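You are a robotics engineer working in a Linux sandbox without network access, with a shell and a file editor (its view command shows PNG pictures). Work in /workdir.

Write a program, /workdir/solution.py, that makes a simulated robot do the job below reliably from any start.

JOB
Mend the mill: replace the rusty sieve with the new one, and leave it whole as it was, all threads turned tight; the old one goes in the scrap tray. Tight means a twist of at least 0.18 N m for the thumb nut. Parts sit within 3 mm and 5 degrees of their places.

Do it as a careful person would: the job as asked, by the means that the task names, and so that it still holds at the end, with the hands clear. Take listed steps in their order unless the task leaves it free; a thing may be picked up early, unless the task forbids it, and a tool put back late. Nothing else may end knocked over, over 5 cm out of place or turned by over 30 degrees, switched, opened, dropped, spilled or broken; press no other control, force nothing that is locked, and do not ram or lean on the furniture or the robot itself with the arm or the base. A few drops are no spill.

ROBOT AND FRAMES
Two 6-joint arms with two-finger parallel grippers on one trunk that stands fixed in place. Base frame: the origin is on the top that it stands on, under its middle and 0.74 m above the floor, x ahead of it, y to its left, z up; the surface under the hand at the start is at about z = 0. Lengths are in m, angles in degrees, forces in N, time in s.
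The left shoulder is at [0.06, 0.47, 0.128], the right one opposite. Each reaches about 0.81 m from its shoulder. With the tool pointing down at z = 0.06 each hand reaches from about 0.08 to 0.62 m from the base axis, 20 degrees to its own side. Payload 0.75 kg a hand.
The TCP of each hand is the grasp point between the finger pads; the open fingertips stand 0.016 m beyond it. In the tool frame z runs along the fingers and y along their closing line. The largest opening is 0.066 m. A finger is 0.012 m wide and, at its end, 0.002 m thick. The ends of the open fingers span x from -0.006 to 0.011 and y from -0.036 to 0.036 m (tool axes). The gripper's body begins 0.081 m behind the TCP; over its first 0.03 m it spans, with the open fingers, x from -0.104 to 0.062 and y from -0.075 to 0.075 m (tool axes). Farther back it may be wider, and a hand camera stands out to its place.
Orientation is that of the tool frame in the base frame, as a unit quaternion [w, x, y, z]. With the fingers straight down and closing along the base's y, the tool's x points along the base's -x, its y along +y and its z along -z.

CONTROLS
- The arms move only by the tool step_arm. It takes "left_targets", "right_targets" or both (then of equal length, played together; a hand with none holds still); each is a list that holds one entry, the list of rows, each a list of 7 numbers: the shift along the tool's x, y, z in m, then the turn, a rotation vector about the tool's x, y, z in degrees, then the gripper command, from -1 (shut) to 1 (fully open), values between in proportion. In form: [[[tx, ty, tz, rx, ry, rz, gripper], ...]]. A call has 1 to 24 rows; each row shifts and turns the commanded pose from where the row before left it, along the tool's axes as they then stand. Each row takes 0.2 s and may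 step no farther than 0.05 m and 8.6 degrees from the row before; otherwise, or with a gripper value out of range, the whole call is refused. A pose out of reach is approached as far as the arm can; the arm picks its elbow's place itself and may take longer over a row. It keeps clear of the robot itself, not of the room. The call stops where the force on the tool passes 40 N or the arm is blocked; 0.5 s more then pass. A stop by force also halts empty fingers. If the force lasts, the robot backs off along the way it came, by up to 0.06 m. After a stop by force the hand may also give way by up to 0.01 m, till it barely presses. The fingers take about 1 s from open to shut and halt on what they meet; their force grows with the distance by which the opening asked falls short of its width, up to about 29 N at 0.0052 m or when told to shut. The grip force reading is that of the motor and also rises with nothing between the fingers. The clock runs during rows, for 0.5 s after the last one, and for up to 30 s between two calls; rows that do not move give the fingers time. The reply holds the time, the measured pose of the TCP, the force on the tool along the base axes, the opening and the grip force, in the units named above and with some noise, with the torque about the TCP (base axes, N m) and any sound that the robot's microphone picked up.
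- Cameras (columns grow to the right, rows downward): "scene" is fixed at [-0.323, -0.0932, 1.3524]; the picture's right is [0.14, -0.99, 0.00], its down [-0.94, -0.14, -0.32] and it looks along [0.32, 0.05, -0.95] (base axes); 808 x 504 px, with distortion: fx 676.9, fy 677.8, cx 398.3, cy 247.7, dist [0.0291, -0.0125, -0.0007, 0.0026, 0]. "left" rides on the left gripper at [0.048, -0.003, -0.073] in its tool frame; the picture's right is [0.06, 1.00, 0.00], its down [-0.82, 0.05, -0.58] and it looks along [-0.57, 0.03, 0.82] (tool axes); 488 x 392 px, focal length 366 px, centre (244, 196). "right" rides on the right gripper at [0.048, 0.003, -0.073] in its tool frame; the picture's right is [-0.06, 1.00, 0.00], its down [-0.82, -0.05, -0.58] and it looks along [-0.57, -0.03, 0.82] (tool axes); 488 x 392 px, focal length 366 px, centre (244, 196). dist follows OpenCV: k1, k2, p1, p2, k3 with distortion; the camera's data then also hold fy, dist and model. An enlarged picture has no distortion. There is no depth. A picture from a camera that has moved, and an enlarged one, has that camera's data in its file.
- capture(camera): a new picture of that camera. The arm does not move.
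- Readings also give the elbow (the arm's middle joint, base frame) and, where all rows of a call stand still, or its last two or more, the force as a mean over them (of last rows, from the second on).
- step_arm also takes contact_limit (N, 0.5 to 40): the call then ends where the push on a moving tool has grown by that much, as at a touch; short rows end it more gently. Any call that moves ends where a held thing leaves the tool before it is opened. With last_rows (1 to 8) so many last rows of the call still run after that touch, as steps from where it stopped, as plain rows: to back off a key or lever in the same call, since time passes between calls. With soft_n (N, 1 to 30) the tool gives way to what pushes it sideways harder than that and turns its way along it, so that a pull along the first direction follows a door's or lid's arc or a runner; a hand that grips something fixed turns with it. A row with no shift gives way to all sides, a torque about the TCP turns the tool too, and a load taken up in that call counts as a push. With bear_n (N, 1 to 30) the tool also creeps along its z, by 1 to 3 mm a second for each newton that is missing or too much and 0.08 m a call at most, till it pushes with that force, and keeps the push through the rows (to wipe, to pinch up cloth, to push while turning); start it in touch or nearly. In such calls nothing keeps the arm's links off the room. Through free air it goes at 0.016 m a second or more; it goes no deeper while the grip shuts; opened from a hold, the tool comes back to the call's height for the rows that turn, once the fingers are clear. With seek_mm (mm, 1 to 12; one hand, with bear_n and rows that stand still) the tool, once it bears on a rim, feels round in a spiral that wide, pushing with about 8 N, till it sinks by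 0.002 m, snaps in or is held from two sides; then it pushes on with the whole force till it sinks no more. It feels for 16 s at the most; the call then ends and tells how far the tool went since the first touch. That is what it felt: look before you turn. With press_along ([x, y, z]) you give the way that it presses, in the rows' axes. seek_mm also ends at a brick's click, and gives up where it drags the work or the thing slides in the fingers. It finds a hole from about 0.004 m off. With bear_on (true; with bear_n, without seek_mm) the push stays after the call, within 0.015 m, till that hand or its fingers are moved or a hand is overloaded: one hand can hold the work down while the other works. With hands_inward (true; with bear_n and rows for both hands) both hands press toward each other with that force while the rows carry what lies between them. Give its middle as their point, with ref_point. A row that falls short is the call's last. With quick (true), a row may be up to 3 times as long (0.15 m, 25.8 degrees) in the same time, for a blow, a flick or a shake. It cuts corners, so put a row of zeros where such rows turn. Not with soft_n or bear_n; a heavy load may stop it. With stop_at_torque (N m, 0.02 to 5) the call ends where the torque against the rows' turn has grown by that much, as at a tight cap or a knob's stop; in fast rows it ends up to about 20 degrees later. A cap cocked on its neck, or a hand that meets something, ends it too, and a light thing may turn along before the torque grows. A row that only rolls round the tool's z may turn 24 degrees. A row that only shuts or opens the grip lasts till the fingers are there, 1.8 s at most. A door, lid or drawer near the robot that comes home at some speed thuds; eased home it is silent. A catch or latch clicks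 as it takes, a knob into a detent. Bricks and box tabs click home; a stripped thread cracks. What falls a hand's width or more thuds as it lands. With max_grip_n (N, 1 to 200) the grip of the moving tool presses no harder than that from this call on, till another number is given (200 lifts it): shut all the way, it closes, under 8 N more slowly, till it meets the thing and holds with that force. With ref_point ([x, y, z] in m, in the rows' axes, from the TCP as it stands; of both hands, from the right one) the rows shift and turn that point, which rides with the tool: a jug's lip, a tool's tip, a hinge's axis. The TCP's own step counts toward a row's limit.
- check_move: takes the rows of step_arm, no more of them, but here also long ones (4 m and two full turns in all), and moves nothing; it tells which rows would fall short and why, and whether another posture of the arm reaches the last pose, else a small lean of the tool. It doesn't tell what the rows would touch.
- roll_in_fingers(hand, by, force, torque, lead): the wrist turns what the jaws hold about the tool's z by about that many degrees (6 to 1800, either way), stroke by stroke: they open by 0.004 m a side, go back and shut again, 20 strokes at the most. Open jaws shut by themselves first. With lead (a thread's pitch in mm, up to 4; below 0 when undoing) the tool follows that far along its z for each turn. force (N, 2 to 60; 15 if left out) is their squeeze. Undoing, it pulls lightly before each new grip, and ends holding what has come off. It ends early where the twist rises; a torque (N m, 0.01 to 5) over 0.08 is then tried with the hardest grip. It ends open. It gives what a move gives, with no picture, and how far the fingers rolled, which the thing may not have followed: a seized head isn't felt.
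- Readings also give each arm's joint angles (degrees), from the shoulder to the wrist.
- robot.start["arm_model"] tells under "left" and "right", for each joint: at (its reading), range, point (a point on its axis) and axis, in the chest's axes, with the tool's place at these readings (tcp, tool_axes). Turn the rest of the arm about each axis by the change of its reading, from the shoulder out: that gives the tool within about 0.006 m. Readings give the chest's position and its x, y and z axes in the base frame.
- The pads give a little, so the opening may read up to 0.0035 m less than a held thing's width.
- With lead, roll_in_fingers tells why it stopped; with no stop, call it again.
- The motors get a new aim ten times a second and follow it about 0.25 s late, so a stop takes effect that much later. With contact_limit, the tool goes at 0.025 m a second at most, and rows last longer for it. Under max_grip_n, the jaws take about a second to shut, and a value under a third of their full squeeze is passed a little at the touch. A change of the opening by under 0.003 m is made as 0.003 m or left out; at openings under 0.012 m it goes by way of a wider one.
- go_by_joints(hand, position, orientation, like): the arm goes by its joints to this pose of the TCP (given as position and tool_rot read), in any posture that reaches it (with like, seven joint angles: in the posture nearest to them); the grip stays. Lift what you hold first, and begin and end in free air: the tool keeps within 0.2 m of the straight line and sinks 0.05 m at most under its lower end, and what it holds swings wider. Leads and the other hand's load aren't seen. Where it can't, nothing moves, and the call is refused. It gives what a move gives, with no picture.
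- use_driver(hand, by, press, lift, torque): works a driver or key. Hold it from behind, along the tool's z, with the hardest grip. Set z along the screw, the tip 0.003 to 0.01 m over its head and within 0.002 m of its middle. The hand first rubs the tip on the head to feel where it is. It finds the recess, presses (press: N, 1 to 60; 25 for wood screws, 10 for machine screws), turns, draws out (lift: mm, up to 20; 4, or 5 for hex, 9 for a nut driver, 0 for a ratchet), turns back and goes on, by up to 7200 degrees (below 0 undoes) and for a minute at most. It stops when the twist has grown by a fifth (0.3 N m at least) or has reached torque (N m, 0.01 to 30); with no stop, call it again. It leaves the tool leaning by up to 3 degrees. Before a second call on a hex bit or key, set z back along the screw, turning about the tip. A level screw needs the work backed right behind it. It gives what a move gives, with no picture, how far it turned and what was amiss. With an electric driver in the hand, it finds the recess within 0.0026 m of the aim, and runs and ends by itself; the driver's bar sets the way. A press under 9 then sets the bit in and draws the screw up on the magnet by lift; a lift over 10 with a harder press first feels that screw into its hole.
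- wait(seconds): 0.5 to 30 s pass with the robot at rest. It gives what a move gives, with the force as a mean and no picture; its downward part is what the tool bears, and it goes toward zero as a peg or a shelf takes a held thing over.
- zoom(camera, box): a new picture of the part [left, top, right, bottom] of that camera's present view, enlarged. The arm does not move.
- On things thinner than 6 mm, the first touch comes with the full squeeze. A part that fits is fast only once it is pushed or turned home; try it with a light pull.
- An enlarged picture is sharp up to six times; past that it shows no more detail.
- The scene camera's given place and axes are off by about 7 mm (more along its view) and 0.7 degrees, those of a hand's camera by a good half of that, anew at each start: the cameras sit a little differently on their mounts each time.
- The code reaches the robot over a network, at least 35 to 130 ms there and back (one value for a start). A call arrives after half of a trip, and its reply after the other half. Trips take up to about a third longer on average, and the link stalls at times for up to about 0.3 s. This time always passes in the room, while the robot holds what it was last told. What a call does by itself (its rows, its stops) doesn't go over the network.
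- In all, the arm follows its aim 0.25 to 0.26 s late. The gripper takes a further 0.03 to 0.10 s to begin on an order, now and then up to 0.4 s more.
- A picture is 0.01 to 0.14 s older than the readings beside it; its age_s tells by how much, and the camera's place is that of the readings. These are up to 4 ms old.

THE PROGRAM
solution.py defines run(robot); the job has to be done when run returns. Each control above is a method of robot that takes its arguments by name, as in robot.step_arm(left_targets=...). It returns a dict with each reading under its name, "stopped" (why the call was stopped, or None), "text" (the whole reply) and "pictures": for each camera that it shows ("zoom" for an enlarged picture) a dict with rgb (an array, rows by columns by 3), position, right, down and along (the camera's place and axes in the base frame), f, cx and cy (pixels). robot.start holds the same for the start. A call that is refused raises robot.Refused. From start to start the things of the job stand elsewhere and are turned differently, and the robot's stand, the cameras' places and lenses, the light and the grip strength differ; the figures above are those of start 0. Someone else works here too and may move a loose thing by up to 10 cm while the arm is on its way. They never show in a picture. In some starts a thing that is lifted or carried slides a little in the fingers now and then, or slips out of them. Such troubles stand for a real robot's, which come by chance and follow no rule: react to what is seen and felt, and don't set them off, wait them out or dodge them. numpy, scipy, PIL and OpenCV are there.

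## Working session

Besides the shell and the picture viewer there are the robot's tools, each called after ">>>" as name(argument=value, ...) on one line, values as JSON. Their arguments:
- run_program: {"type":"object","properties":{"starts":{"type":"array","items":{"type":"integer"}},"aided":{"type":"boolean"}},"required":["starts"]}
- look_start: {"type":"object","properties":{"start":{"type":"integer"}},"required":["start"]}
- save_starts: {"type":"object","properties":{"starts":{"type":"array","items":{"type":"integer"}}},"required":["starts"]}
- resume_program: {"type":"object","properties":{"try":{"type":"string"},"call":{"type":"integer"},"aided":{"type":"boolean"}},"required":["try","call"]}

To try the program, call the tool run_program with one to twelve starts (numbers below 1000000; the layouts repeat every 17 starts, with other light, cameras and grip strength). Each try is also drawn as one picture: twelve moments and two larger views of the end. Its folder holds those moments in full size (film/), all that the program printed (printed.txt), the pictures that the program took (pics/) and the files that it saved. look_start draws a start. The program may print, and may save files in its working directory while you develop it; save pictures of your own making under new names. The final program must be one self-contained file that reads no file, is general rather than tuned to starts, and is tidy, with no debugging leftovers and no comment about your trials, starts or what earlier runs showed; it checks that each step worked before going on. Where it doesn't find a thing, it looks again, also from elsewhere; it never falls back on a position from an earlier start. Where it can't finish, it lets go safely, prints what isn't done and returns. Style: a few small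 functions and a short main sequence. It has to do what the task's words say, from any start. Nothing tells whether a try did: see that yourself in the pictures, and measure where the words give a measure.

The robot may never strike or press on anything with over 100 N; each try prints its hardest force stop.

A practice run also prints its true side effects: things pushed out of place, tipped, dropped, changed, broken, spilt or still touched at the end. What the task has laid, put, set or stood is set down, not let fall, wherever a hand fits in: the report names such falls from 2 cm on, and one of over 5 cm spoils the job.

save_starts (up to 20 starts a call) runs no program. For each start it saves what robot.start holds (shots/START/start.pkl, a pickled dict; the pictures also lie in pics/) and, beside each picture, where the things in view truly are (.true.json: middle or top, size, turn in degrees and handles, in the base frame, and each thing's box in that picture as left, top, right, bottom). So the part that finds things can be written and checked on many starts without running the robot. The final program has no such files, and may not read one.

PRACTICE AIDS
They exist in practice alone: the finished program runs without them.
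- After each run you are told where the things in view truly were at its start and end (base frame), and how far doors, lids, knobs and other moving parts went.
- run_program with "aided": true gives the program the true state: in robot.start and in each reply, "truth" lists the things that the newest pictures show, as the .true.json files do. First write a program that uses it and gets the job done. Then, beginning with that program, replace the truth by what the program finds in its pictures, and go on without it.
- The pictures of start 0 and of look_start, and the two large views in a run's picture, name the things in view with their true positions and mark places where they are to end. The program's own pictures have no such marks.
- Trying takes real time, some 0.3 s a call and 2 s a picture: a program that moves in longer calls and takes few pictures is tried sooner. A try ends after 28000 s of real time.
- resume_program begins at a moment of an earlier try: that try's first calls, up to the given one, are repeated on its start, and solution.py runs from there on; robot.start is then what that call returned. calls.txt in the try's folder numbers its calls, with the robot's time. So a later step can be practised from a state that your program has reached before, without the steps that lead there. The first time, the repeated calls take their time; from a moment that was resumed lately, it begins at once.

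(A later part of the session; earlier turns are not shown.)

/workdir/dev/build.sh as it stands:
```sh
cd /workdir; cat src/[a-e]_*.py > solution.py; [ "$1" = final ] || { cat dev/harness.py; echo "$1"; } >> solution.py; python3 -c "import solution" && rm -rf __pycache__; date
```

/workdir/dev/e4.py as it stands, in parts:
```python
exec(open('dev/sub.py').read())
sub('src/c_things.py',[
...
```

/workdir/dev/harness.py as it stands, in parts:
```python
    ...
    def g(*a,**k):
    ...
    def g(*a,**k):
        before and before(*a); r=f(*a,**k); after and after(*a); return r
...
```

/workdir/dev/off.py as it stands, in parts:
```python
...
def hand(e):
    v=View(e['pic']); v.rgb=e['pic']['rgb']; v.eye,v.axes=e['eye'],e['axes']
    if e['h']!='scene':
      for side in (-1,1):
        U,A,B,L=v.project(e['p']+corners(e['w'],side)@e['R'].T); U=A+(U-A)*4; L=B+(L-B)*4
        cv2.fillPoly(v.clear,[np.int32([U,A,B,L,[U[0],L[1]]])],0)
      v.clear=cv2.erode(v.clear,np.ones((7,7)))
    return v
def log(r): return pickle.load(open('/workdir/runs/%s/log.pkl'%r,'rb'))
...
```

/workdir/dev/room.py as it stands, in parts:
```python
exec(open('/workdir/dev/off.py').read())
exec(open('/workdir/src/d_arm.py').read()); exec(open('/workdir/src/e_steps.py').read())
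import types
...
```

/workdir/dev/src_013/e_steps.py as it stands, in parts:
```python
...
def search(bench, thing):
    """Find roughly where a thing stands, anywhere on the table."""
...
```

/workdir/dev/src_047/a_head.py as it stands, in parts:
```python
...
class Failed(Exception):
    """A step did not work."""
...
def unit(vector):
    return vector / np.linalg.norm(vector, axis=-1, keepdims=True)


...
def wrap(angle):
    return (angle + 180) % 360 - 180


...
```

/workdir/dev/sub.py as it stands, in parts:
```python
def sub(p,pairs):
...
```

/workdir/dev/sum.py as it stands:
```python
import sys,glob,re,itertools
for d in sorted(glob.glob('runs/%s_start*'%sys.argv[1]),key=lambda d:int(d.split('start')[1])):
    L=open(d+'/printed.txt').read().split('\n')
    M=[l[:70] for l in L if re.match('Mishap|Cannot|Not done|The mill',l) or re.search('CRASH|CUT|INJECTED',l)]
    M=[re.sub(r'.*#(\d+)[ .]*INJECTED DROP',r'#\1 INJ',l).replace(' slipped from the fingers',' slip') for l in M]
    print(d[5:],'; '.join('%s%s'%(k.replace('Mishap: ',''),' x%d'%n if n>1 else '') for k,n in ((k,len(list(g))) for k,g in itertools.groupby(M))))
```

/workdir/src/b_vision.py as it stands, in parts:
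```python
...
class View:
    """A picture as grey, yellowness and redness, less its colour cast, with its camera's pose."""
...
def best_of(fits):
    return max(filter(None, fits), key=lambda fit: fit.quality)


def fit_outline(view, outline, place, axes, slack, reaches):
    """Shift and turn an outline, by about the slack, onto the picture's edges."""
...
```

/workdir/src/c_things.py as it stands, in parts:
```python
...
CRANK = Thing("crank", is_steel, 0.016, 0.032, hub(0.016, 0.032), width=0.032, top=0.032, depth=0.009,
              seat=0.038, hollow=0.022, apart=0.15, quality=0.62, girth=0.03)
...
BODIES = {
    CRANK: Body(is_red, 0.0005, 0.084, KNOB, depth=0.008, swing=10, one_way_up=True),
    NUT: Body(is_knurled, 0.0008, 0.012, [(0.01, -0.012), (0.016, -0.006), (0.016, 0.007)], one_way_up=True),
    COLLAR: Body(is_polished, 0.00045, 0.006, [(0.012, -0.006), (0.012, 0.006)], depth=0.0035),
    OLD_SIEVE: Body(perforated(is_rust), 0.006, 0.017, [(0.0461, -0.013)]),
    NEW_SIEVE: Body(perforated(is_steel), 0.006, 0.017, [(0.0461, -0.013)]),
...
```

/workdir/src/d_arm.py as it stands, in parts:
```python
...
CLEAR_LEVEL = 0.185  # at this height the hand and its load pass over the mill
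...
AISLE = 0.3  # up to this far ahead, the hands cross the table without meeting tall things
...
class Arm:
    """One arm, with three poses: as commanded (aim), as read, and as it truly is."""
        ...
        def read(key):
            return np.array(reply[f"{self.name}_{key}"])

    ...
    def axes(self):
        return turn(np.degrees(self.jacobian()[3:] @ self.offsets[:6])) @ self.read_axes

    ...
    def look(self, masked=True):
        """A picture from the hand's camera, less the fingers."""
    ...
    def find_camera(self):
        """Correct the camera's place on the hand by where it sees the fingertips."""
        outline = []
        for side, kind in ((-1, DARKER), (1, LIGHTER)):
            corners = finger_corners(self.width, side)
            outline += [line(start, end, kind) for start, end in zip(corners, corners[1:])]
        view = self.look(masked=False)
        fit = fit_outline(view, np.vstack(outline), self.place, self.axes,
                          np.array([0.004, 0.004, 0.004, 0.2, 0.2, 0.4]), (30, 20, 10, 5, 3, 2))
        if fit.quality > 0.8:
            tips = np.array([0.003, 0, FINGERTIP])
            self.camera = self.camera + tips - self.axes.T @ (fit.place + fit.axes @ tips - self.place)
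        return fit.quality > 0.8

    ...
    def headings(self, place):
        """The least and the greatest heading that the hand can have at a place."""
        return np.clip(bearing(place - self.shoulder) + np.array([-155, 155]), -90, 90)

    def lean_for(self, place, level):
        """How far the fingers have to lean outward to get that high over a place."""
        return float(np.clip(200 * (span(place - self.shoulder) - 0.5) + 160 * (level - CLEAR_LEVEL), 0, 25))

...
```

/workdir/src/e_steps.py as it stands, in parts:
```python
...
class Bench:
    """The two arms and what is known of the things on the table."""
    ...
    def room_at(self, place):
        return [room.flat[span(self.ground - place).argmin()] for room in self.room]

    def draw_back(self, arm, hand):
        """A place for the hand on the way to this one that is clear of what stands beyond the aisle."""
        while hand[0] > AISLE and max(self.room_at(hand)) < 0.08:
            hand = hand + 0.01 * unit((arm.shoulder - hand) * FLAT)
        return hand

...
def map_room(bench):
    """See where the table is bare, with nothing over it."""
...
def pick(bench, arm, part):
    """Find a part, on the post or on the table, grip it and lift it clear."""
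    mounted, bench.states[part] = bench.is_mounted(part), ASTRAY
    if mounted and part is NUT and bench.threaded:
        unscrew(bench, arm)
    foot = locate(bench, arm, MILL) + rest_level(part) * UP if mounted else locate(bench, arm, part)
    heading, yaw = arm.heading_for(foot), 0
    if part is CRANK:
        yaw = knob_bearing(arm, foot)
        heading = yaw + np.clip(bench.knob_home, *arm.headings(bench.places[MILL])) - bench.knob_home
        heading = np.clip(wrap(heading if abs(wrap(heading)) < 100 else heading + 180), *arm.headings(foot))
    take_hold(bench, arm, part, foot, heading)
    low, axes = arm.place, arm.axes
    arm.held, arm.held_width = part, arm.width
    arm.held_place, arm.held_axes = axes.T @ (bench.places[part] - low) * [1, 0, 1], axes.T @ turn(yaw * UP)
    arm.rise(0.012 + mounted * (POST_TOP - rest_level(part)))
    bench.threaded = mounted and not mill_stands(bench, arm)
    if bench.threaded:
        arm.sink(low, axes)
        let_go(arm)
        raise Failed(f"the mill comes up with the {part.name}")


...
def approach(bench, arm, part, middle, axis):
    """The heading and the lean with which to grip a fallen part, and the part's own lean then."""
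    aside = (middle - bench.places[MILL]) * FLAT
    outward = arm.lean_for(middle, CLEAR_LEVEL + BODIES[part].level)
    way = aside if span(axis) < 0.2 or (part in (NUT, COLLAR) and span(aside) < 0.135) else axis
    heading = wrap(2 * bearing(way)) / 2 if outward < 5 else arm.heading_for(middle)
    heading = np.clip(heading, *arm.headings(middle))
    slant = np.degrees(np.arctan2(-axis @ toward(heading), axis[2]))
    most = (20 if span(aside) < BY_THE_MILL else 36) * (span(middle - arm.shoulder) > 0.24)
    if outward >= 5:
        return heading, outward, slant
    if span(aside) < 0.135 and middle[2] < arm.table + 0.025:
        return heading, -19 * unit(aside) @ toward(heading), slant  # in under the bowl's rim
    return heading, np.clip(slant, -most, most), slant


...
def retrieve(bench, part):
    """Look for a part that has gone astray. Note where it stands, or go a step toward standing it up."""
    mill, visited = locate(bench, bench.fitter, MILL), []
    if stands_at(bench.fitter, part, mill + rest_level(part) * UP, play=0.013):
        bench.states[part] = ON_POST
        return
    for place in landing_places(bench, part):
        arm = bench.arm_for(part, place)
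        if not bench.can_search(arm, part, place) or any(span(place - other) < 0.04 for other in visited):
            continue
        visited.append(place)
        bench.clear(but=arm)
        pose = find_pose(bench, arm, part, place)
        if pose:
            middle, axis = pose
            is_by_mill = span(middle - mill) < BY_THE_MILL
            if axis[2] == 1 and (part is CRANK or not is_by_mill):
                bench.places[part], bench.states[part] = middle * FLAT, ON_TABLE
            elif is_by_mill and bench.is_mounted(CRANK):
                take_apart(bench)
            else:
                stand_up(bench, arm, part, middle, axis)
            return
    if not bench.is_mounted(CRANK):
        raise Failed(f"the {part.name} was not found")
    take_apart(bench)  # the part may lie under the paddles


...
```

View /workdir/dev/m.png

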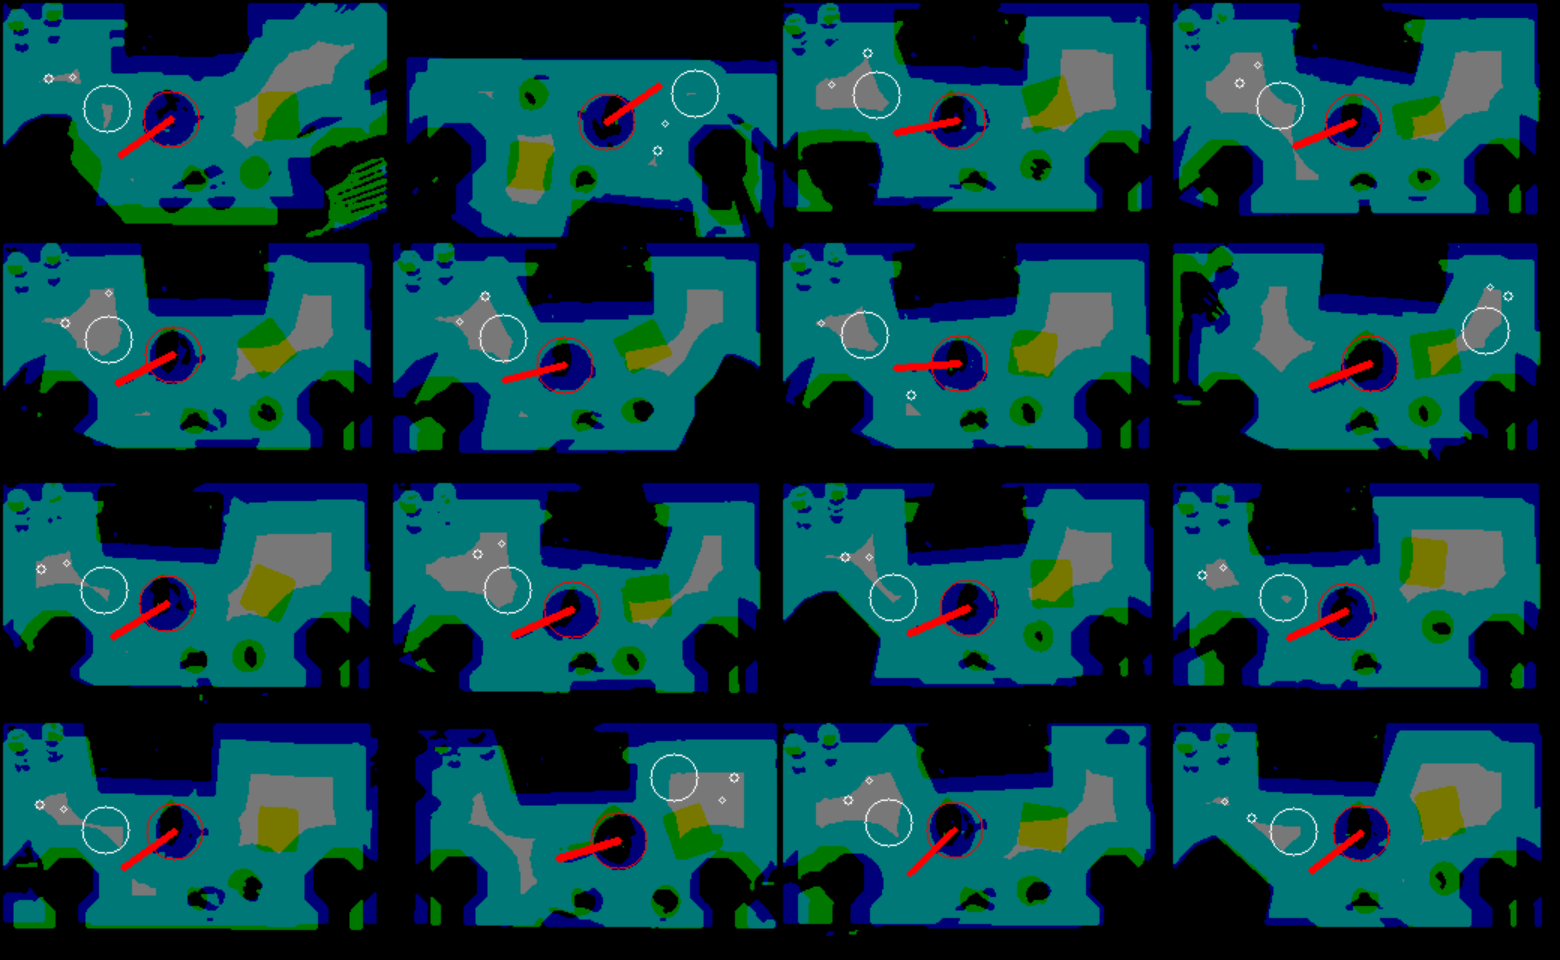

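```bash
cd /workdir && cat > /tmp/e.py <<'E'
exec(open('dev/sub.py').read())
sub('src/d_arm.py',[('''        view = self.look(masked=False)
        fit = fit_outline(view, np.vstack(outline), self.place, self.axes,
                          np.array([0.004, 0.004, 0.004, 0.2, 0.2, 0.4]), (30, 20, 10, 5, 3, 2))
''','''        view, slack = self.look(masked=False), np.array([0.004, 0.004, 0.004, 0.2, 0.2, 0.4])
        nudges = np.array(list(product((0, -0.006, 0.006), repeat=3))) * [1, 1, 2] @ view.axes.T
        fit = best_of(fit_outline(view, np.vstack(outline), place, self.axes, slack, (30, 20, 10, 5, 3, 2))
                      for place in self.place + nudges)
''')])
sub('src/e_steps.py',[('''    def draw_back(self, arm, hand):''','''    def is_cramped(self, arm, place):
        """Whether the upright hand would meet something tall that stands beyond this place."""
        return place[0] > AISLE and self.room_at(place + 0.03 * unit(place - arm.shoulder))[1] < 0.055

    def draw_back(self, arm, hand):'''),
('''        heading = np.clip(wrap(heading if abs(wrap(heading)) < 100 else heading + 180), *arm.headings(foot))
''','''        heading = np.clip(wrap(heading if abs(wrap(heading)) < 100 else heading + 180), *arm.headings(foot))
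    elif not mounted and bench.is_cramped(arm, foot):
        raise Failed(f"there is no room for the hand over the {part.name}")
'''),
('''    outward = arm.lean_for(middle, CLEAR_LEVEL + BODIES[part].level)
''','''    outward = 25 if bench.is_cramped(arm, middle) else arm.lean_for(middle, CLEAR_LEVEL + BODIES[part].level)
'''),
('''(part is CRANK or not is_by_mill):''','''(part is CRANK or not (is_by_mill or bench.is_cramped(arm, middle))):''')])
E
python3 /tmp/e.py; awk 'length>110{print FILENAME":"FNR": "$0}' src/*.py
cat > dev/t9.py <<'E'
exec(open('/workdir/dev/off.py').read())
exec(open('/workdir/src/d_arm.py').read()); exec(open('/workdir/src/e_steps.py').read())
import time,types
for r in ['047_start92','047_start91','047_start93','047_start94','046_start86']:
  L=log(r)
  for i in (0,1):
    e=L[i]; v=View(e['pic']); v.eye,v.axes=e['eye'],e['axes']
    a=types.SimpleNamespace(width=e['w'],place=e['p'],axes=e['R'],camera=np.zeros(3),look=lambda masked:v)
    t=time.time(); ok=Arm.find_camera(a); print(r,ok,a.camera*1e3,'%.2f'%(time.time()-t))
  print([l for l in open('/workdir/runs/%s/printed.txt'%r) if 'find_camera' in l][:2])
for r in ['047_start96','047_start95','047_start99']:
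  L=log(r); b=Bench.__new__(Bench); b.outlooks=lambda:[hand(e) for e in L if e['tag'].startswith('map_room')]
  map_room(b); arm=types.SimpleNamespace(shoulder=np.array([.06,.47,0]))
  for x in np.arange(0.5,0.29,-0.02): print('%.2f'%x,''.join('#' if b.is_cramped(arm,np.array([x,y,0])) else '.' for y in np.arange(0.62,-0.1,-0.01)))
E
python3 dev/t9.py
```

```text
047_start92 True [-8.55 -0.88 15.05] 0.11
047_start92 True [-8.54 -0.86 15.01] 0.12
['   6.3 #3 . < find_camera left = False [0. 0. 0.]\n', '   9.5 #6 . < find_camera left = False [0. 0. 0.]\n']
047_start91 True [1.17 1.04 0.86] 0.11
047_start91 True [-4.84  0.67 -3.02] 0.11
['   5.6 #3 . < find_camera left = True [1.2 1.  0.9]\n', '   5.6 #4 . < find_camera right = True [-4.8  0.7 -3. ]\n']
047_start93 True [0.11 0.63 3.98] 0.11
047_start93 True [-1.44 -0.14  0.79] 0.11
['   3.8 #3 . < find_camera left = True [0.1 0.6 4. ]\n', '   3.8 #4 . < find_camera right = True [-1.4 -0.1  0.8]\n']
047_start94 True [ 4.35 -0.67  2.12] 0.11
047_start94 True [ 1.77 -1.91 -3.42] 0.10
['   8.1 #4 . < find_camera left = True [ 4.3 -0.7  2.1]\n', '   8.1 #5 . < find_camera right = True [ 1.8 -1.9 -3.4]\n']
046_start86 True [ 0.22 -3.99 -0.64] 0.10
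046_start86 True [ 4.75 -3.67 -1.92] 0.10
['   8.0 #4 . < find_camera left = True [ 0.2 -4.  -0.6]\n', '   8.0 #5 . < find_camera right = True [ 4.8 -3.7 -1.9]\n']
0.50 ########################################################################
0.48 ###########################......#######################################
0.46 ##########################........######################################
0.44 #######################..........#######################################
0.42 #######################..........#######################################
0.40 ######################...........#######################################
0.38 ####################.............#######################################
0.36 ###########......................#######################################
0.34 #####............................#######################################
0.32 #####.............................######################################
0.30 ........................................................................
0.50 ########################################################################
0.48 ########################################################################
0.46 ########################################################################
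0.44 ######################...................###############################
0.42 ######################...................###############################
0.40 ######################...................###############################
0.38 #####################....................###############################
0.36 ############.............................###############################
0.34 ##########...............................###############################
0.32 #####....................................###############################
0.30 ........................................................................
0.50 ########################################################################
0.48 ########################################################################
0.46 ########################################################################
0.44 ########################################################################
0.42 ########################################################################
0.40 ########################################################################
0.38 ########################.......#########################################
0.36 #######################.........########################################
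0.34 ##################..............########################################
0.32 ###################..............#######################################
0.30 ........................................................................
```

```bash
cd /workdir && grep -n "is_cramped\|nudges = np.array" src/*.py | cut -c1-150; ls runs/047_start96/*.pkl; sh dev/build.sh "RESUME='/workdir/runs/047_start96/state_604.pkl'; PEEK=1; MAXTRIES=4"
```

```text
src/d_arm.py:245:        nudges = np.array(list(product((0, -0.006, 0.006), repeat=3))) * [1, 1, 2] @ view.axes.T
src/e_steps.py:37:    def is_cramped(self, arm, place):
src/e_steps.py:286:    elif not mounted and bench.is_cramped(arm, foot):
src/e_steps.py:470:    outward = 25 if bench.is_cramped(arm, middle) else arm.lean_for(middle, CLEAR_LEVEL + BODIES[part].level)
src/e_steps.py:536:            if axis[2] == 1 and (part is CRANK or not (is_by_mill or bench.is_cramped(arm, middle))):
runs/047_start96/log.pkl
runs/047_start96/state_0.pkl
runs/047_start96/state_356.pkl
runs/047_start96/state_408.pkl
runs/047_start96/state_425.pkl
runs/047_start96/state_604.pkl
runs/047_start96/state_645.pkl
runs/047_start96/state_692.pkl
runs/047_start96/state_739.pkl
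runs/047_start96/state_788.pkl
runs/047_start96/state_837.pkl
runs/047_start96/state_88.pkl
runs/047_start96/state_885.pkl
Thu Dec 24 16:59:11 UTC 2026
```

>>> resume_program(try="047_start96", call=604, aided=true)

```text
start 96: the program ran to its end; ended at 1005 s after 287 calls; force stops 0; side effects: none; picture: runs/048_start96/film.png
truly, at the start (base frame, m): food mill bowl middle [0.17, 0.072, 0.046], turned -91.0 degrees; new sieve middle [0.073, -0.208, 0.012], turned -76.0 degrees; paddle crank middle [0.164, 0.01, 0.088], turned -111.0 degrees; thumb nut middle [0.171, 0.022, 0.091], turned -91.0 degrees; rusty sieve middle [0.171, 0.022, 0.048], turned -91.0 degrees; scrap top [0.241, -0.253, 0.004], turned -87.0 degrees; food mill leaflet middle [0.454, 0.032, 0.133], turned -85.0 degrees; scrap tray middle [0.241, -0.253, 0.011], turned -87.0 degrees
truly, at the end (base frame, m): food mill bowl middle [0.172, 0.067, 0.046], turned -90.0 degrees; new sieve middle [0.173, 0.018, 0.048], turned -82.0 degrees; paddle crank middle [0.167, 0.006, 0.088], turned -111.0 degrees; brass collar middle [0.173, 0.018, 0.076], turned 50.0 degrees; thumb nut middle [0.173, 0.018, 0.091], turned 34.0 degrees; rusty sieve middle [0.237, -0.249, 0.016], turned -107.0 degrees; scrap top [0.241, -0.252, 0.004], turned -87.0 degrees; canning jar middle [0.54, 0.47, 0.059], turned -76.0 degrees; scrap tray middle [0.241, -0.252, 0.011], turned -87.0 degrees
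```

```bash
cd /workdir && head -42 runs/048_start96/printed.txt | cut -c1-260
```

```text
   0.0 #604 RESUMED /workdir/runs/047_start96/state_604.pkl
   0.0 #604 ATTEMPT 3 2
   0.0 #604 > back_off 
 667.2 #605 > retrieve brass collar
 667.2 #605 . > locate left mill
 672.8 #609 . . < find_in mill -0.0002096 = Fit([168.1  16.8  -0.1] tilt 0.2 q 0.90 seen 0.95) pic 0 true [170  69   0] yaw -90.0 tilt 0
 672.8 #609 . < locate left mill = [168.3  16.5  -0.1]
 672.8 #609 . > stands_at left brass collar [168.3  16.5  69.9]
 672.8 #610 . . < fit_thing brass collar [168.3  16.5  69.9] = Fit([168.2  19.5  70. ] tilt 0.0 q 0.38 seen 1.00) pic 1
 672.8 #610 . < stands_at left brass collar [168.3  16.5  69.9] = False
 676.9 #613 . < find_in brass collar -0.0002096 = Fit([424.9 495.6   0.8] tilt 0.1 q 0.98 seen 1.00) pic 2 true [419 502   0] yaw -170.0 tilt 0
 680.5 #616 . < find_in brass collar -0.0002096 = Fit([424.4 495.9   3.9] tilt 0.1 q 0.97 seen 1.00) pic 3 true [419 502   0] yaw -170.0 tilt 0
 680.5 #616 . > stands_at left brass collar [424.4 495.9  -0.2]
 680.5 #617 . . < fit_thing brass collar [424.4 495.9  -0.2] = Fit([424.2 495.9   4.7] tilt 0.1 q 0.95 seen 1.00) pic 4 true [419 502   0] yaw -170.0 tilt 0
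 680.5 #617 . < stands_at left brass collar [424.4 495.9  -0.2] = True
 680.5 #617 . > stand_up left brass collar [424.4 495.9   5.8] [   0.    0. 1000.]
 680.5 #617 . . > free_spot left brass collar 0.35
 680.5 #617 . . < free_spot left brass collar 0.35 = [275.  350.   -0.2]
 693.7 #628 . . < sink left [421.4 495.6  18.2] = None 1.3,-0.7,55.2|8,7 0.8,1.8,42.7|8,7 0.5,1.1,30.8|7,6 0.0,0.3,19.7|7,6 -0.1,0.8,9.6|7,7 0.5,-0.3,5.7|7,8 0.6,-0.3,5.5|10,20
 695.7 #632 . .   peek prerise 5 w 0.0227 {'centre': [0.419, 0.5, 0.006], 'yaw': -169.0, 'tilt': 0}
 699.9 #635 . . < rise left 0.03 = None -1.3,-1.5,-23.0|-7,-11 0.0,-0.4,-10.6|-7,-11 0.8,0.2,1.0|-8,-12
 704.2 #640 . .   peek lifted 7 w 0.0227 {'centre': [0.276, 0.353, 0.175], 'yaw': -169.0, 'tilt': 1}
 704.2 #640 . . > set_down left [275.  350.   -0.2] 25
 709.8 #645 . . .   peek presink 9 w 0.0227 {'centre': [0.277, 0.357, 0.065], 'yaw': 97.0, 'tilt': 1}
 717.5 #652 . . . < sink left [275.  353.   18.2] = None 3.3,-1.0,51.7|4,8 2.6,0.5,38.3|4,8 -0.1,0.5,26.3|4,7 1.3,0.3,14.4|6,7 -0.1,0.6,7.8|4,7 0.6,0.6,4.3|4,10 1.9,-0.3,4.0|6,19
 717.5 #654 . . .   peek sunk 11 w 0.0227 {'centre': [0.272, 0.355, 0.006], 'yaw': 97.0, 'tilt': 0}
 719.8 #658 . . .   peek prerise 13 w 0.0417 {'centre': [0.273, 0.355, 0.006], 'yaw': 97.0, 'tilt': 0}
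 723.6 #661 . . . < rise left 0.025 = None -1.2,-0.5,-17.2|-4,-12 -1.4,-0.3,-4.5|-4,-10 -0.4,1.2,1.7|-4,-10
 723.6 #661 > retrieve brass collar
 723.6 #661 . > locate left mill
 729.7 #666 . . < find_in mill -0.0002096 = Fit([168.4  16.8  -0. ] tilt 0.2 q 0.90 seen 0.96) pic 15 true [170  69   0] yaw -90.0 tilt 0
 729.7 #666 . < locate left mill = [168.6  16.6  -0. ]
 729.7 #666 . > stands_at left brass collar [168.6  16.6  70. ]
 729.7 #667 . . < fit_thing brass collar [168.6  16.6  70. ] = Fit([168.1  19.6  70.2] tilt 0.0 q 0.38 seen 1.00) pic 16 true [273 355   0] yaw 97.0 tilt 0
 729.7 #667 . < stands_at left brass collar [168.6  16.6  70. ] = False
 733.2 #669 . < find_in brass collar -0.0002096 = Fit([274.3 350.3  -0.3] tilt 0.0 q 0.77 seen 1.00) pic 17 true [273 355   0] yaw 97.0 tilt 0
 737.6 #673 . < find_in brass collar -0.0002096 = Fit([276.2 349.5   1.4] tilt 0.0 q 0.95 seen 1.00) pic 18 true [273 355   0] yaw 97.0 tilt 0
 737.6 #673 . > stands_at left brass collar [276.2 349.5  -0.2]
 737.6 #674 . . < fit_thing brass collar [276.2 349.5  -0.2] = Fit([276.1 349.6   2.4] tilt 0.0 q 0.93 seen 1.00) pic 19 true [273 355   0] yaw 97.0 tilt 0
 737.6 #674 . < stands_at left brass collar [276.2 349.5  -0.2] = True
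 737.6 #674 > put_on brass collar
 737.6 #674 . > locate left mill
```

```bash
cd /workdir && sh dev/build.sh "MAXPICS=300"; rm -rf dev/src_049; cp -r src dev/src_049; df -h /workdir | tail -1
```

```text
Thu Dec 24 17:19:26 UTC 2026
/dev/vda        252G   26G   56G  32% /
```

>>> run_program(starts=[92,102,103,104,105,106,107,108,109,110,111,112], aided=true)

```text
start 92: the program ran to its end; ended at 893 s after 831 calls; force stops 1, the hardest at 40 N; side effects: none; picture: runs/049_start92/film.png
truly, at the start (base frame, m): food mill bowl middle [0.19, 0.076, 0.046], turned -101.0 degrees; new sieve middle [0.02, -0.232, 0.012], turned -75.0 degrees; paddle crank middle [0.174, 0.016, 0.088], turned -121.0 degrees; thumb nut middle [0.182, 0.027, 0.091], turned -101.0 degrees; rusty sieve middle [0.182, 0.027, 0.048], turned -101.0 degrees; scrap top [0.207, -0.268, 0.004], turned -94.0 degrees; food mill leaflet middle [0.471, 0.03, 0.133], turned -83.0 degrees; scrap tray middle [0.207, -0.268, 0.011], turned -94.0 degrees
truly, at the end (base frame, m): food mill bowl middle [0.193, 0.071, 0.046], turned -102.0 degrees; new sieve middle [0.184, 0.023, 0.048], turned -83.0 degrees; paddle crank middle [0.174, 0.012, 0.088], turned -122.0 degrees; brass collar middle [0.184, 0.023, 0.076], turned -99.0 degrees; thumb nut middle [0.184, 0.023, 0.091], turned 77.0 degrees; rusty sieve middle [0.208, -0.267, 0.016], turned -120.0 degrees; scrap top [0.207, -0.268, 0.004], turned -94.0 degrees; scrap tray middle [0.207, -0.268, 0.011], turned -94.0 degrees; canning jar middle [0.51, 0.58, 0.059], turned -101.0 degrees; canning jar middle [0.54, 0.47, 0.059], turned -76.0 degrees

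start 102: the program ran to its end; ended at 881 s after 794 calls; force stops 0; side effects: none; picture: runs/049_start102/film.png
truly, at the start (base frame, m): food mill bowl middle [0.192, 0.122, 0.046], turned -80.0 degrees; new sieve middle [0.018, -0.193, 0.012], turned -113.0 degrees; paddle crank middle [0.198, 0.06, 0.088], turned -100.0 degrees; brass collar middle [0.202, 0.073, 0.076], turned -80.0 degrees; thumb nut middle [0.202, 0.073, 0.091], turned -80.0 degrees; rusty sieve middle [0.202, 0.073, 0.048], turned -80.0 degrees; scrap top [0.203, -0.269, 0.004], turned -87.0 degrees; food mill leaflet middle [0.493, 0.034, 0.133], turned -88.0 degrees; scrap tray middle [0.203, -0.269, 0.011], turned -87.0 degrees; canning jar middle [0.54, 0.47, 0.059], turned -76.0 degrees
truly, at the end (base frame, m): food mill bowl middle [0.195, 0.119, 0.046], turned -80.0 degrees; new sieve middle [0.204, 0.071, 0.048], turned -90.0 degrees; paddle crank middle [0.2, 0.057, 0.088], turned -100.0 degrees; brass collar middle [0.205, 0.071, 0.076], turned -91.0 degrees; thumb nut middle [0.205, 0.071, 0.091], turned -6.0 degrees; rusty sieve middle [0.201, -0.269, 0.016], turned -100.0 degrees; scrap top [0.203, -0.269, 0.004], turned -87.0 degrees; scrap tray middle [0.203, -0.269, 0.011], turned -87.0 degrees; canning jar middle [0.51, 0.58, 0.059], turned -101.0 degrees; canning jar middle [0.54, 0.47, 0.059], turned -76.0 degrees

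start 103: the program ran to its end; ended at 798 s after 731 calls; force stops 0; side effects: none; picture: runs/049_start103/film.png
truly, at the start (base frame, m): food mill bowl middle [0.2, -0.124, 0.046], turned 99.0 degrees; new sieve middle [0.277, 0.17, 0.012], turned 75.0 degrees; paddle crank middle [0.197, -0.062, 0.088], turned 79.0 degrees; thumb nut middle [0.192, -0.076, 0.091], turned 99.0 degrees; rusty sieve middle [0.192, -0.076, 0.048], turned 99.0 degrees; scrap top [0.043, 0.176, 0.004], turned 86.0 degrees; scrap tray middle [0.043, 0.176, 0.011], turned 86.0 degrees
truly, at the end (base frame, m): food mill bowl middle [0.201, -0.115, 0.046], turned 98.0 degrees; new sieve middle [0.194, -0.065, 0.048], turned 50.0 degrees; paddle crank middle [0.2, -0.052, 0.088], turned 75.0 degrees; brass collar middle [0.194, -0.066, 0.076], turned 90.0 degrees; thumb nut middle [0.194, -0.066, 0.091], turned 47.0 degrees; rusty sieve middle [0.042, 0.176, 0.016], turned 119.0 degrees; scrap top [0.043, 0.176, 0.004], turned 85.0 degrees; scrap tray middle [0.043, 0.176, 0.011], turned 85.0 degrees

start 104: the program ran to its end; ended at 890 s after 775 calls; force stops 0; side effects: none; picture: runs/049_start104/film.png
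truly, at the start (base frame, m): food mill bowl middle [0.207, 0.104, 0.046], turned -104.0 degrees; new sieve middle [0.045, -0.201, 0.012], turned -122.0 degrees; paddle crank middle [0.186, 0.046, 0.088], turned -124.0 degrees; thumb nut middle [0.195, 0.056, 0.091], turned -104.0 degrees; rusty sieve middle [0.195, 0.056, 0.048], turned -104.0 degrees; scrap top [0.243, -0.245, 0.004], turned -73.0 degrees; food mill leaflet middle [0.464, 0.045, 0.133], turned -93.0 degrees; scrap tray middle [0.243, -0.245, 0.011], turned -73.0 degrees
truly, at the end (base frame, m): food mill bowl middle [0.203, 0.097, 0.046], turned -102.0 degrees; new sieve middle [0.195, 0.049, 0.048], turned -117.0 degrees; paddle crank middle [0.186, 0.038, 0.088], turned -121.0 degrees; brass collar middle [0.194, 0.049, 0.076], turned -94.0 degrees; thumb nut middle [0.195, 0.049, 0.091], turned -60.0 degrees; rusty sieve middle [0.244, -0.247, 0.016], turned -127.0 degrees; scrap top [0.243, -0.245, 0.004], turned -73.0 degrees; scrap tray middle [0.243, -0.245, 0.011], turned -73.0 degrees

start 105: the program ran to its end; ended at 816 s after 694 calls; force stops 0; side effects: none; picture: runs/049_start105/film.png
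truly, at the start (base frame, m): food mill bowl middle [0.192, 0.084, 0.046], turned -93.0 degrees; new sieve middle [0.009, -0.202, 0.012], turned -96.0 degrees; paddle crank middle [0.184, 0.023, 0.088], turned -113.0 degrees; thumb nut middle [0.191, 0.035, 0.091], turned -93.0 degrees; rusty sieve middle [0.191, 0.035, 0.048], turned -93.0 degrees; scrap top [0.209, -0.186, 0.004], turned -79.0 degrees; food mill leaflet middle [0.469, 0.018, 0.133], turned -100.0 degrees; scrap tray middle [0.209, -0.186, 0.011], turned -79.0 degrees
truly, at the end (base frame, m): food mill bowl middle [0.196, 0.082, 0.046], turned -93.0 degrees; new sieve middle [0.194, 0.033, 0.048], turned -83.0 degrees; paddle crank middle [0.187, 0.02, 0.088], turned -114.0 degrees; brass collar middle [0.195, 0.032, 0.076], turned -98.0 degrees; thumb nut middle [0.194, 0.032, 0.091], turned 84.0 degrees; rusty sieve middle [0.212, -0.184, 0.016], turned -106.0 degrees; scrap top [0.209, -0.186, 0.004], turned -79.0 degrees; canning jar middle [0.51, 0.58, 0.059], turned -101.0 degrees; canning jar middle [0.54, 0.47, 0.059], turned -76.0 degrees; scrap tray middle [0.209, -0.186, 0.011], turned -79.0 degrees

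start 106: the program ran to its end; ended at 820 s after 762 calls; force stops 0; side effects: none; picture: runs/049_start106/film.png
truly, at the start (base frame, m): food mill bowl middle [0.21, 0.118, 0.046], turned -88.0 degrees; new sieve middle [0.021, -0.238, 0.012], turned -76.0 degrees; paddle crank middle [0.207, 0.056, 0.088], turned -108.0 degrees; thumb nut middle [0.213, 0.069, 0.091], turned -88.0 degrees; rusty sieve middle [0.213, 0.069, 0.048], turned -88.0 degrees; scrap top [0.234, -0.237, 0.004], turned -54.0 degrees; food mill leaflet middle [0.494, -0.037, 0.133], turned -91.0 degrees; scrap tray middle [0.234, -0.237, 0.011], turned -54.0 degrees; canning jar middle [0.54, 0.47, 0.059], turned -76.0 degrees
truly, at the end (base frame, m): food mill bowl middle [0.211, 0.115, 0.046], turned -88.0 degrees; new sieve middle [0.213, 0.066, 0.048], turned -83.0 degrees; paddle crank middle [0.207, 0.053, 0.088], turned -108.0 degrees; brass collar middle [0.214, 0.066, 0.076], turned -94.0 degrees; thumb nut middle [0.214, 0.066, 0.091], turned -171.0 degrees; rusty sieve middle [0.235, -0.236, 0.016], turned -102.0 degrees; scrap top [0.234, -0.236, 0.004], turned -54.0 degrees; canning jar middle [0.51, 0.58, 0.059], turned -101.0 degrees; canning jar middle [0.54, 0.47, 0.059], turned -76.0 degrees; scrap tray middle [0.234, -0.236, 0.011], turned -54.0 degrees

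start 107: the program ran to its end; ended at 833 s after 762 calls; force stops 0; side effects: none; picture: runs/049_start107/film.png
truly, at the start (base frame, m): food mill bowl middle [0.19, 0.113, 0.046], turned -100.0 degrees; new sieve middle [0.034, -0.176, 0.012], turned -125.0 degrees; paddle crank middle [0.174, 0.053, 0.088], turned -120.0 degrees; thumb nut middle [0.182, 0.064, 0.091], turned -100.0 degrees; rusty sieve middle [0.182, 0.064, 0.048], turned -100.0 degrees; scrap top [0.241, -0.196, 0.004], turned -63.0 degrees; food mill leaflet middle [0.473, -0.012, 0.133], turned -89.0 degrees; scrap tray middle [0.241, -0.196, 0.011], turned -63.0 degrees; canning jar middle [0.54, 0.47, 0.059], turned -76.0 degrees
truly, at the end (base frame, m): food mill bowl middle [0.194, 0.096, 0.046], turned -100.0 degrees; new sieve middle [0.187, 0.048, 0.048], turned -100.0 degrees; paddle crank middle [0.179, 0.036, 0.088], turned -119.0 degrees; brass collar middle [0.187, 0.047, 0.076], turned -99.0 degrees; thumb nut middle [0.187, 0.047, 0.091], turned 120.0 degrees; rusty sieve middle [0.241, -0.195, 0.016], turned -116.0 degrees; scrap top [0.241, -0.196, 0.004], turned -63.0 degrees; canning jar middle [0.54, 0.47, 0.059], turned -76.0 degrees; scrap tray middle [0.241, -0.196, 0.011], turned -63.0 degrees

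start 108: the program ran to its end; ended at 859 s after 787 calls; force stops 0; side effects: none; picture: runs/049_start108/film.png
truly, at the start (base frame, m): food mill bowl middle [0.201, 0.096, 0.046], turned -111.0 degrees; new sieve middle [0.026, -0.171, 0.012], turned -88.0 degrees; paddle crank middle [0.174, 0.04, 0.088], turned -131.0 degrees; thumb nut middle [0.185, 0.049, 0.091], turned -111.0 degrees; rusty sieve middle [0.185, 0.049, 0.048], turned -111.0 degrees; scrap top [0.213, -0.194, 0.004], turned -97.0 degrees; food mill leaflet middle [0.478, 0.065, 0.133], turned -85.0 degrees; scrap tray middle [0.213, -0.194, 0.011], turned -97.0 degrees
truly, at the end (base frame, m): food mill bowl middle [0.196, 0.086, 0.046], turned -110.0 degrees; new sieve middle [0.18, 0.039, 0.048], turned -59.0 degrees; paddle crank middle [0.17, 0.029, 0.088], turned -129.0 degrees; brass collar middle [0.18, 0.039, 0.076], turned -99.0 degrees; thumb nut middle [0.18, 0.04, 0.091], turned 123.0 degrees; rusty sieve middle [0.214, -0.194, 0.016], turned -124.0 degrees; scrap top [0.213, -0.194, 0.004], turned -97.0 degrees; canning jar middle [0.51, 0.58, 0.059], turned -101.0 degrees; canning jar middle [0.54, 0.47, 0.059], turned -76.0 degrees; scrap tray middle [0.213, -0.194, 0.011], turned -97.0 degrees

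start 109: the program ran to its end; ended at 834 s after 758 calls; force stops 0; side effects: none; picture: runs/049_start109/film.png
truly, at the start (base frame, m): food mill bowl middle [0.19, 0.076, 0.046], turned -101.0 degrees; new sieve middle [0.02, -0.232, 0.012], turned -75.0 degrees; paddle crank middle [0.174, 0.016, 0.088], turned -121.0 degrees; thumb nut middle [0.182, 0.027, 0.091], turned -101.0 degrees; rusty sieve middle [0.182, 0.027, 0.048], turned -101.0 degrees; scrap top [0.207, -0.268, 0.004], turned -94.0 degrees; food mill leaflet middle [0.471, 0.029, 0.133], turned -83.0 degrees; scrap tray middle [0.207, -0.268, 0.011], turned -94.0 degrees
truly, at the end (base frame, m): food mill bowl middle [0.193, 0.071, 0.046], turned -100.0 degrees; new sieve middle [0.186, 0.022, 0.048], turned -82.0 degrees; paddle crank middle [0.177, 0.011, 0.088], turned -120.0 degrees; brass collar middle [0.185, 0.022, 0.076], turned -99.0 degrees; thumb nut middle [0.185, 0.022, 0.091], turned -108.0 degrees; rusty sieve middle [0.208, -0.266, 0.016], turned -119.0 degrees; scrap top [0.207, -0.268, 0.004], turned -94.0 degrees; canning jar middle [0.51, 0.58, 0.059], turned -101.0 degrees; scrap tray middle [0.207, -0.268, 0.011], turned -94.0 degrees; canning jar middle [0.54, 0.47, 0.059], turned -76.0 degrees

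start 110: the program ran to its end; ended at 954 s after 826 calls; force stops 0; side effects: none; picture: runs/049_start110/film.png
truly, at the start (base frame, m): food mill bowl middle [0.189, 0.027, 0.046], turned -94.0 degrees; new sieve middle [0.028, -0.201, 0.012], turned -95.0 degrees; paddle crank middle [0.179, -0.034, 0.088], turned -114.0 degrees; brass collar middle [0.186, -0.022, 0.076], turned -94.0 degrees; thumb nut middle [0.186, -0.022, 0.091], turned -94.0 degrees; rusty sieve middle [0.186, -0.022, 0.048], turned -94.0 degrees; scrap top [0.217, -0.237, 0.004], turned -81.0 degrees; canning jar middle [0.54, 0.47, 0.059], turned -76.0 degrees; canning jar middle [0.51, 0.58, 0.059], turned -101.0 degrees; scrap tray middle [0.217, -0.237, 0.011], turned -81.0 degrees; food mill leaflet middle [0.494, -0.067, 0.133], turned -95.0 degrees
truly, at the end (base frame, m): food mill bowl middle [0.189, 0.021, 0.046], turned -92.0 degrees; new sieve middle [0.188, -0.028, 0.048], turned -80.0 degrees; paddle crank middle [0.181, -0.041, 0.088], turned -112.0 degrees; brass collar middle [0.188, -0.028, 0.076], turned -81.0 degrees; thumb nut middle [0.188, -0.028, 0.091], turned -77.0 degrees; rusty sieve middle [0.215, -0.236, 0.016], turned -104.0 degrees; scrap top [0.217, -0.237, 0.004], turned -81.0 degrees; canning jar middle [0.51, 0.58, 0.059], turned -101.0 degrees; canning jar middle [0.54, 0.47, 0.059], turned -76.0 degrees; scrap tray middle [0.217, -0.237, 0.011], turned -81.0 degrees

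start 111: the program ran to its end; ended at 901 s after 786 calls; force stops 0; side effects: none; picture: runs/049_start111/film.png
truly, at the start (base frame, m): food mill bowl middle [0.18, 0.14, 0.046], turned -83.0 degrees; new sieve middle [0.012, -0.18, 0.012], turned -96.0 degrees; paddle crank middle [0.182, 0.078, 0.088], turned -103.0 degrees; thumb nut middle [0.187, 0.091, 0.091], turned -83.0 degrees; rusty sieve middle [0.187, 0.091, 0.048], turned -83.0 degrees; scrap top [0.219, -0.243, 0.004], turned -113.0 degrees; food mill leaflet middle [0.468, 0.115, 0.133], turned -93.0 degrees; scrap tray middle [0.219, -0.243, 0.011], turned -113.0 degrees; canning jar middle [0.54, 0.47, 0.059], turned -76.0 degrees
truly, at the end (base frame, m): food mill bowl middle [0.187, 0.134, 0.046], turned -83.0 degrees; new sieve middle [0.195, 0.085, 0.048], turned -61.0 degrees; paddle crank middle [0.189, 0.072, 0.088], turned -104.0 degrees; brass collar middle [0.194, 0.085, 0.076], turned -92.0 degrees; thumb nut middle [0.194, 0.085, 0.091], turned 127.0 degrees; rusty sieve middle [0.219, -0.241, 0.016], turned -103.0 degrees; scrap top [0.219, -0.243, 0.004], turned -113.0 degrees; canning jar middle [0.51, 0.58, 0.059], turned -101.0 degrees; canning jar middle [0.54, 0.47, 0.059], turned -76.0 degrees; scrap tray middle [0.219, -0.243, 0.011], turned -113.0 degrees; food mill leaflet middle [0.468, 0.115, 0.133], turned -93.0 degrees

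start 112: the program ran to its end; ended at 814 s after 729 calls; force stops 0; side effects: none; picture: runs/049_start112/film.png
truly, at the start (base frame, m): food mill bowl middle [0.163, 0.092, 0.046], turned -92.0 degrees; new sieve middle [0.005, -0.152, 0.012], turned -91.0 degrees; paddle crank middle [0.156, 0.03, 0.088], turned -112.0 degrees; brass collar middle [0.163, 0.042, 0.076], turned -92.0 degrees; thumb nut middle [0.163, 0.042, 0.091], turned -92.0 degrees; rusty sieve middle [0.163, 0.042, 0.048], turned -92.0 degrees; scrap top [0.21, -0.209, 0.004], turned -83.0 degrees; food mill leaflet middle [0.448, -0.066, 0.133], turned -97.0 degrees; scrap tray middle [0.21, -0.209, 0.011], turned -83.0 degrees; canning jar middle [0.54, 0.47, 0.059], turned -76.0 degrees
truly, at the end (base frame, m): food mill bowl middle [0.169, 0.087, 0.046], turned -94.0 degrees; new sieve middle [0.167, 0.039, 0.048], turned -36.0 degrees; paddle crank middle [0.16, 0.026, 0.088], turned -114.0 degrees; brass collar middle [0.167, 0.038, 0.076], turned -106.0 degrees; thumb nut middle [0.167, 0.038, 0.091], turned -145.0 degrees; rusty sieve middle [0.211, -0.208, 0.016], turned -112.0 degrees; scrap top [0.21, -0.209, 0.004], turned -83.0 degrees; canning jar middle [0.51, 0.58, 0.059], turned -101.0 degrees; canning jar middle [0.54, 0.47, 0.059], turned -76.0 degrees; scrap tray middle [0.21, -0.209, 0.011], turned -83.0 degrees
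```

```bash
cd /workdir; python3 dev/sum.py 049 | cut -c1-300; grep -n -B7 -A8 "NOTE.*force\|NOTE.* N" runs/049_start92/printed.txt | cut -c1-330
```

```text
049_start92 The mill is mended.
049_start102 The mill is mended.
049_start103 The mill is mended.
049_start104 The mill is mended.
049_start105 The mill is mended.
049_start106 The mill is mended.
049_start107 The mill is mended.
049_start108 The mill is mended.
049_start109 The mill is mended.
049_start110 the right hand does not get to its place.; the rusty sieve slip.; The mill is mended.
049_start111 The mill is mended.
049_start112 The mill is mended.
319- 682.6 #658 . > slip_on left 80.75
320- 689.5 #663 . . < fit_thing thumb nut [185.3  25.  128.6] = Fit([185.1  25.3 130. ] tilt 1.2 q 0.98 seen 0.60) pic 109 true [185  23 131] yaw 97.0 tilt 1
321- 689.5 #663 . . hold [ 0.1  0.  21.2] -> [ 0.  -0.  19.8] w 0.0295 tilt [-1.9 -0.4  0. ]
322- 689.5 #663 . . > mill_stands left
323- 689.5 #664 . . . < fit_thing mill [185.1  26.   -1.1] = Fit([183.2  26.9  -1.3] tilt 0.1 q 0.86 seen 0.22) pic 110 true [191  74   0] yaw -101.0 tilt 0
324- 689.5 #664 . . < mill_stands left = True
325- 696.2 #671 . . < sink left [183.   26.9 113.6] = None 2.5,-1.9,25.6|12,7 0.1,-0.1,11.8|11,6 0.1,0.1,7.5|13,6 0.1,-0.0,3.7|13,6 0.4,-0.2,2.1|14,6 0.3,-0.2,0.8|13,6 0.4,-0.6,0.0|13,5
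326: 701.4 #677 . . . NOTE ['stopped in row 1 (left hand): the force on the tool passed its limit at 40 N (the readings are from after the stop); the commanded pose is now the measured one']
327- 701.4 #677 . . < sink left [183.   26.9 105.6] = None -0.2,0.6,-1.6|9,5 -0.4,2.0,-1.0|6,-4 -0.1,0.8,0.0|8,-4 0.7,-2.7,5.3|11,5 0.7,-3.3,3.9|10,10 0.2,-0.8,1.9|-7,0
328- 705.3 #682 . . < sink left [183.   26.9 108.1] = None 0.2,-0.8,-0.6|-3,2 0.3,-0.8,-0.7|1,5 0.4,-0.9,-0.8|4,10 0.4,-1.0,-0.8|8,10 0.4,-1.0,-0.9|12,22
329- 705.3 #682 . > tighten left
330- 709.7 #684 . . < roll left 170.3 = None twist 0.06 push 7 w 0.0285
331- 714.4 #687 . . < roll left -169.5 = None twist -0.03 push 0 w 0.0456
332- 714.4 #688 . . . < fit_thing thumb nut [183.1  26.9  88.2] = Fit([183.1  27.4  88.2] tilt 0.0 q 0.78 seen 1.00) pic 111 true [183  25  89] yaw -67.0 tilt 0
333- 714.4 #688 . . . < sink left [183.1  27.4 109.2] = None
334- 716.4 #690 . . < meet_nut left 80.53 0.0895 = 0.08949
```

```bash
cd /workdir && grep -n -B3 -A5 "FAILED the right hand" runs/049_start110/printed.txt | cut -c1-420; cat > dev/t11.py <<'E'
import glob,re,numpy as np,sys
E=[];ctx={}
for f in [f for n in sys.argv[1:] for f in glob.glob('runs/%s_start*/printed.txt'%n)]:
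    L=open(f).read().split('\n')
    for i,l in enumerate(L):
        m=re.search(r'< sink (\w+) .*= None (.*)',l)
        if not m: continue
        H=np.array([[float(x) for x in re.split('[,|]',h)] for h in m.group(2).split()])
        if 'fit_thing' in L[i-1]: k='grip'
        elif 'mill_stands' in L[i-1]: k='above post'
        elif 'mill_stands' in L[i-2] and 'sink' in L[i-1]:
            k='entry'; j=np.nonzero(H[:,2]>3)[0]; n=len(H)
            # error when passing the post's top (4 mm above this goal)
            first=[a for a in j if (np.diff(H[a:,2])<=0.3).all()]
            if not first: continue
            G=H[first[0]:]; g=G[np.abs(G[:,2]-4).argmin()]
            ctx.setdefault('entry hunted' if first[0]>0 else 'entry direct',[]).append((np.hypot(*g[:2]),g[2]-4)); continue
        else: continue
        ctx.setdefault(k,[]).append((np.hypot(*H[-1,:2]),H[-1,2]))
for k,v in ctx.items():
    v=np.array(v); print(k,len(v),'lateral',np.round(np.percentile(v[:,0],[25,50,75,90,97,100]),1),'z',np.round(np.percentile(v[:,1],[0,3,25,50,75,97]),1))
E
python3 dev/t11.py 046 047 049
```

```text
89- 163.3 #150 . . . < roll right 170 = None twist -0.03 push -2 w 0.0452
90- 163.3 #151 . . . . < fit_thing thumb nut [189.4 -23.7  86.4] = Fit([189.7 -23.4  86.9] tilt 0.2 q 0.99 seen 1.00) pic 36 true [187 -22  87] yaw -171.0 tilt 0
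91- 163.3 #151 . . . . < sink right [189.7 -23.5 107.9] = None -0.4,-0.6,0.5|2,-6
92: 173.6 #163 . . . . FAILED the right hand does not get to its place
93-Mishap: the right hand does not get to its place.
94- 173.6 #163 ATTEMPT 1 2
95- 173.6 #163 > back_off 
96- 178.6 #167 . < rise right 0.025 = None 0.1,1.0,1.8|4,-6 0.1,0.6,2.7|6,-5 0.7,0.2,3.0|9,-3 -0.0,0.1,2.7|10,-3 -0.3,0.3,2.1|13,3 -0.1,1.2,0.1|10,3 -0.7,0.2,-2.7|11,2 -1.1,-1.9,-2.9|6,-3 -0.9,-1.5,-0.1|7,-5 0.4,0.4,2.9|9,-4 0.8,1.6,2.4|13,6 0.5,0.3,0.2|9,5 -1.1,-1.4,-13.2|-11,-8 -0.7,-0.5,-1.3|-10,-9
97- 183.6 #169 > retrieve thumb nut
grip 704 lateral [0.4 0.6 0.8 1.1 1.6 2.2] z [-3.2 -1.4 -0.5 -0.   0.4  1.1]
above post 134 lateral [0.3 0.5 0.7 0.9 1.3 1.8] z [-3.2 -1.7 -0.6  0.   0.4  0.8]
entry direct 83 lateral [0.3 0.4 0.7 0.9 1.3 1.9] z [-1.8 -1.1  0.   0.3  0.9  1.4]
entry hunted 42 lateral [0.5 0.8 1.3 2.  2.3 2.4] z [-2.  -1.4 -0.4  0.4  1.   1.7]
```

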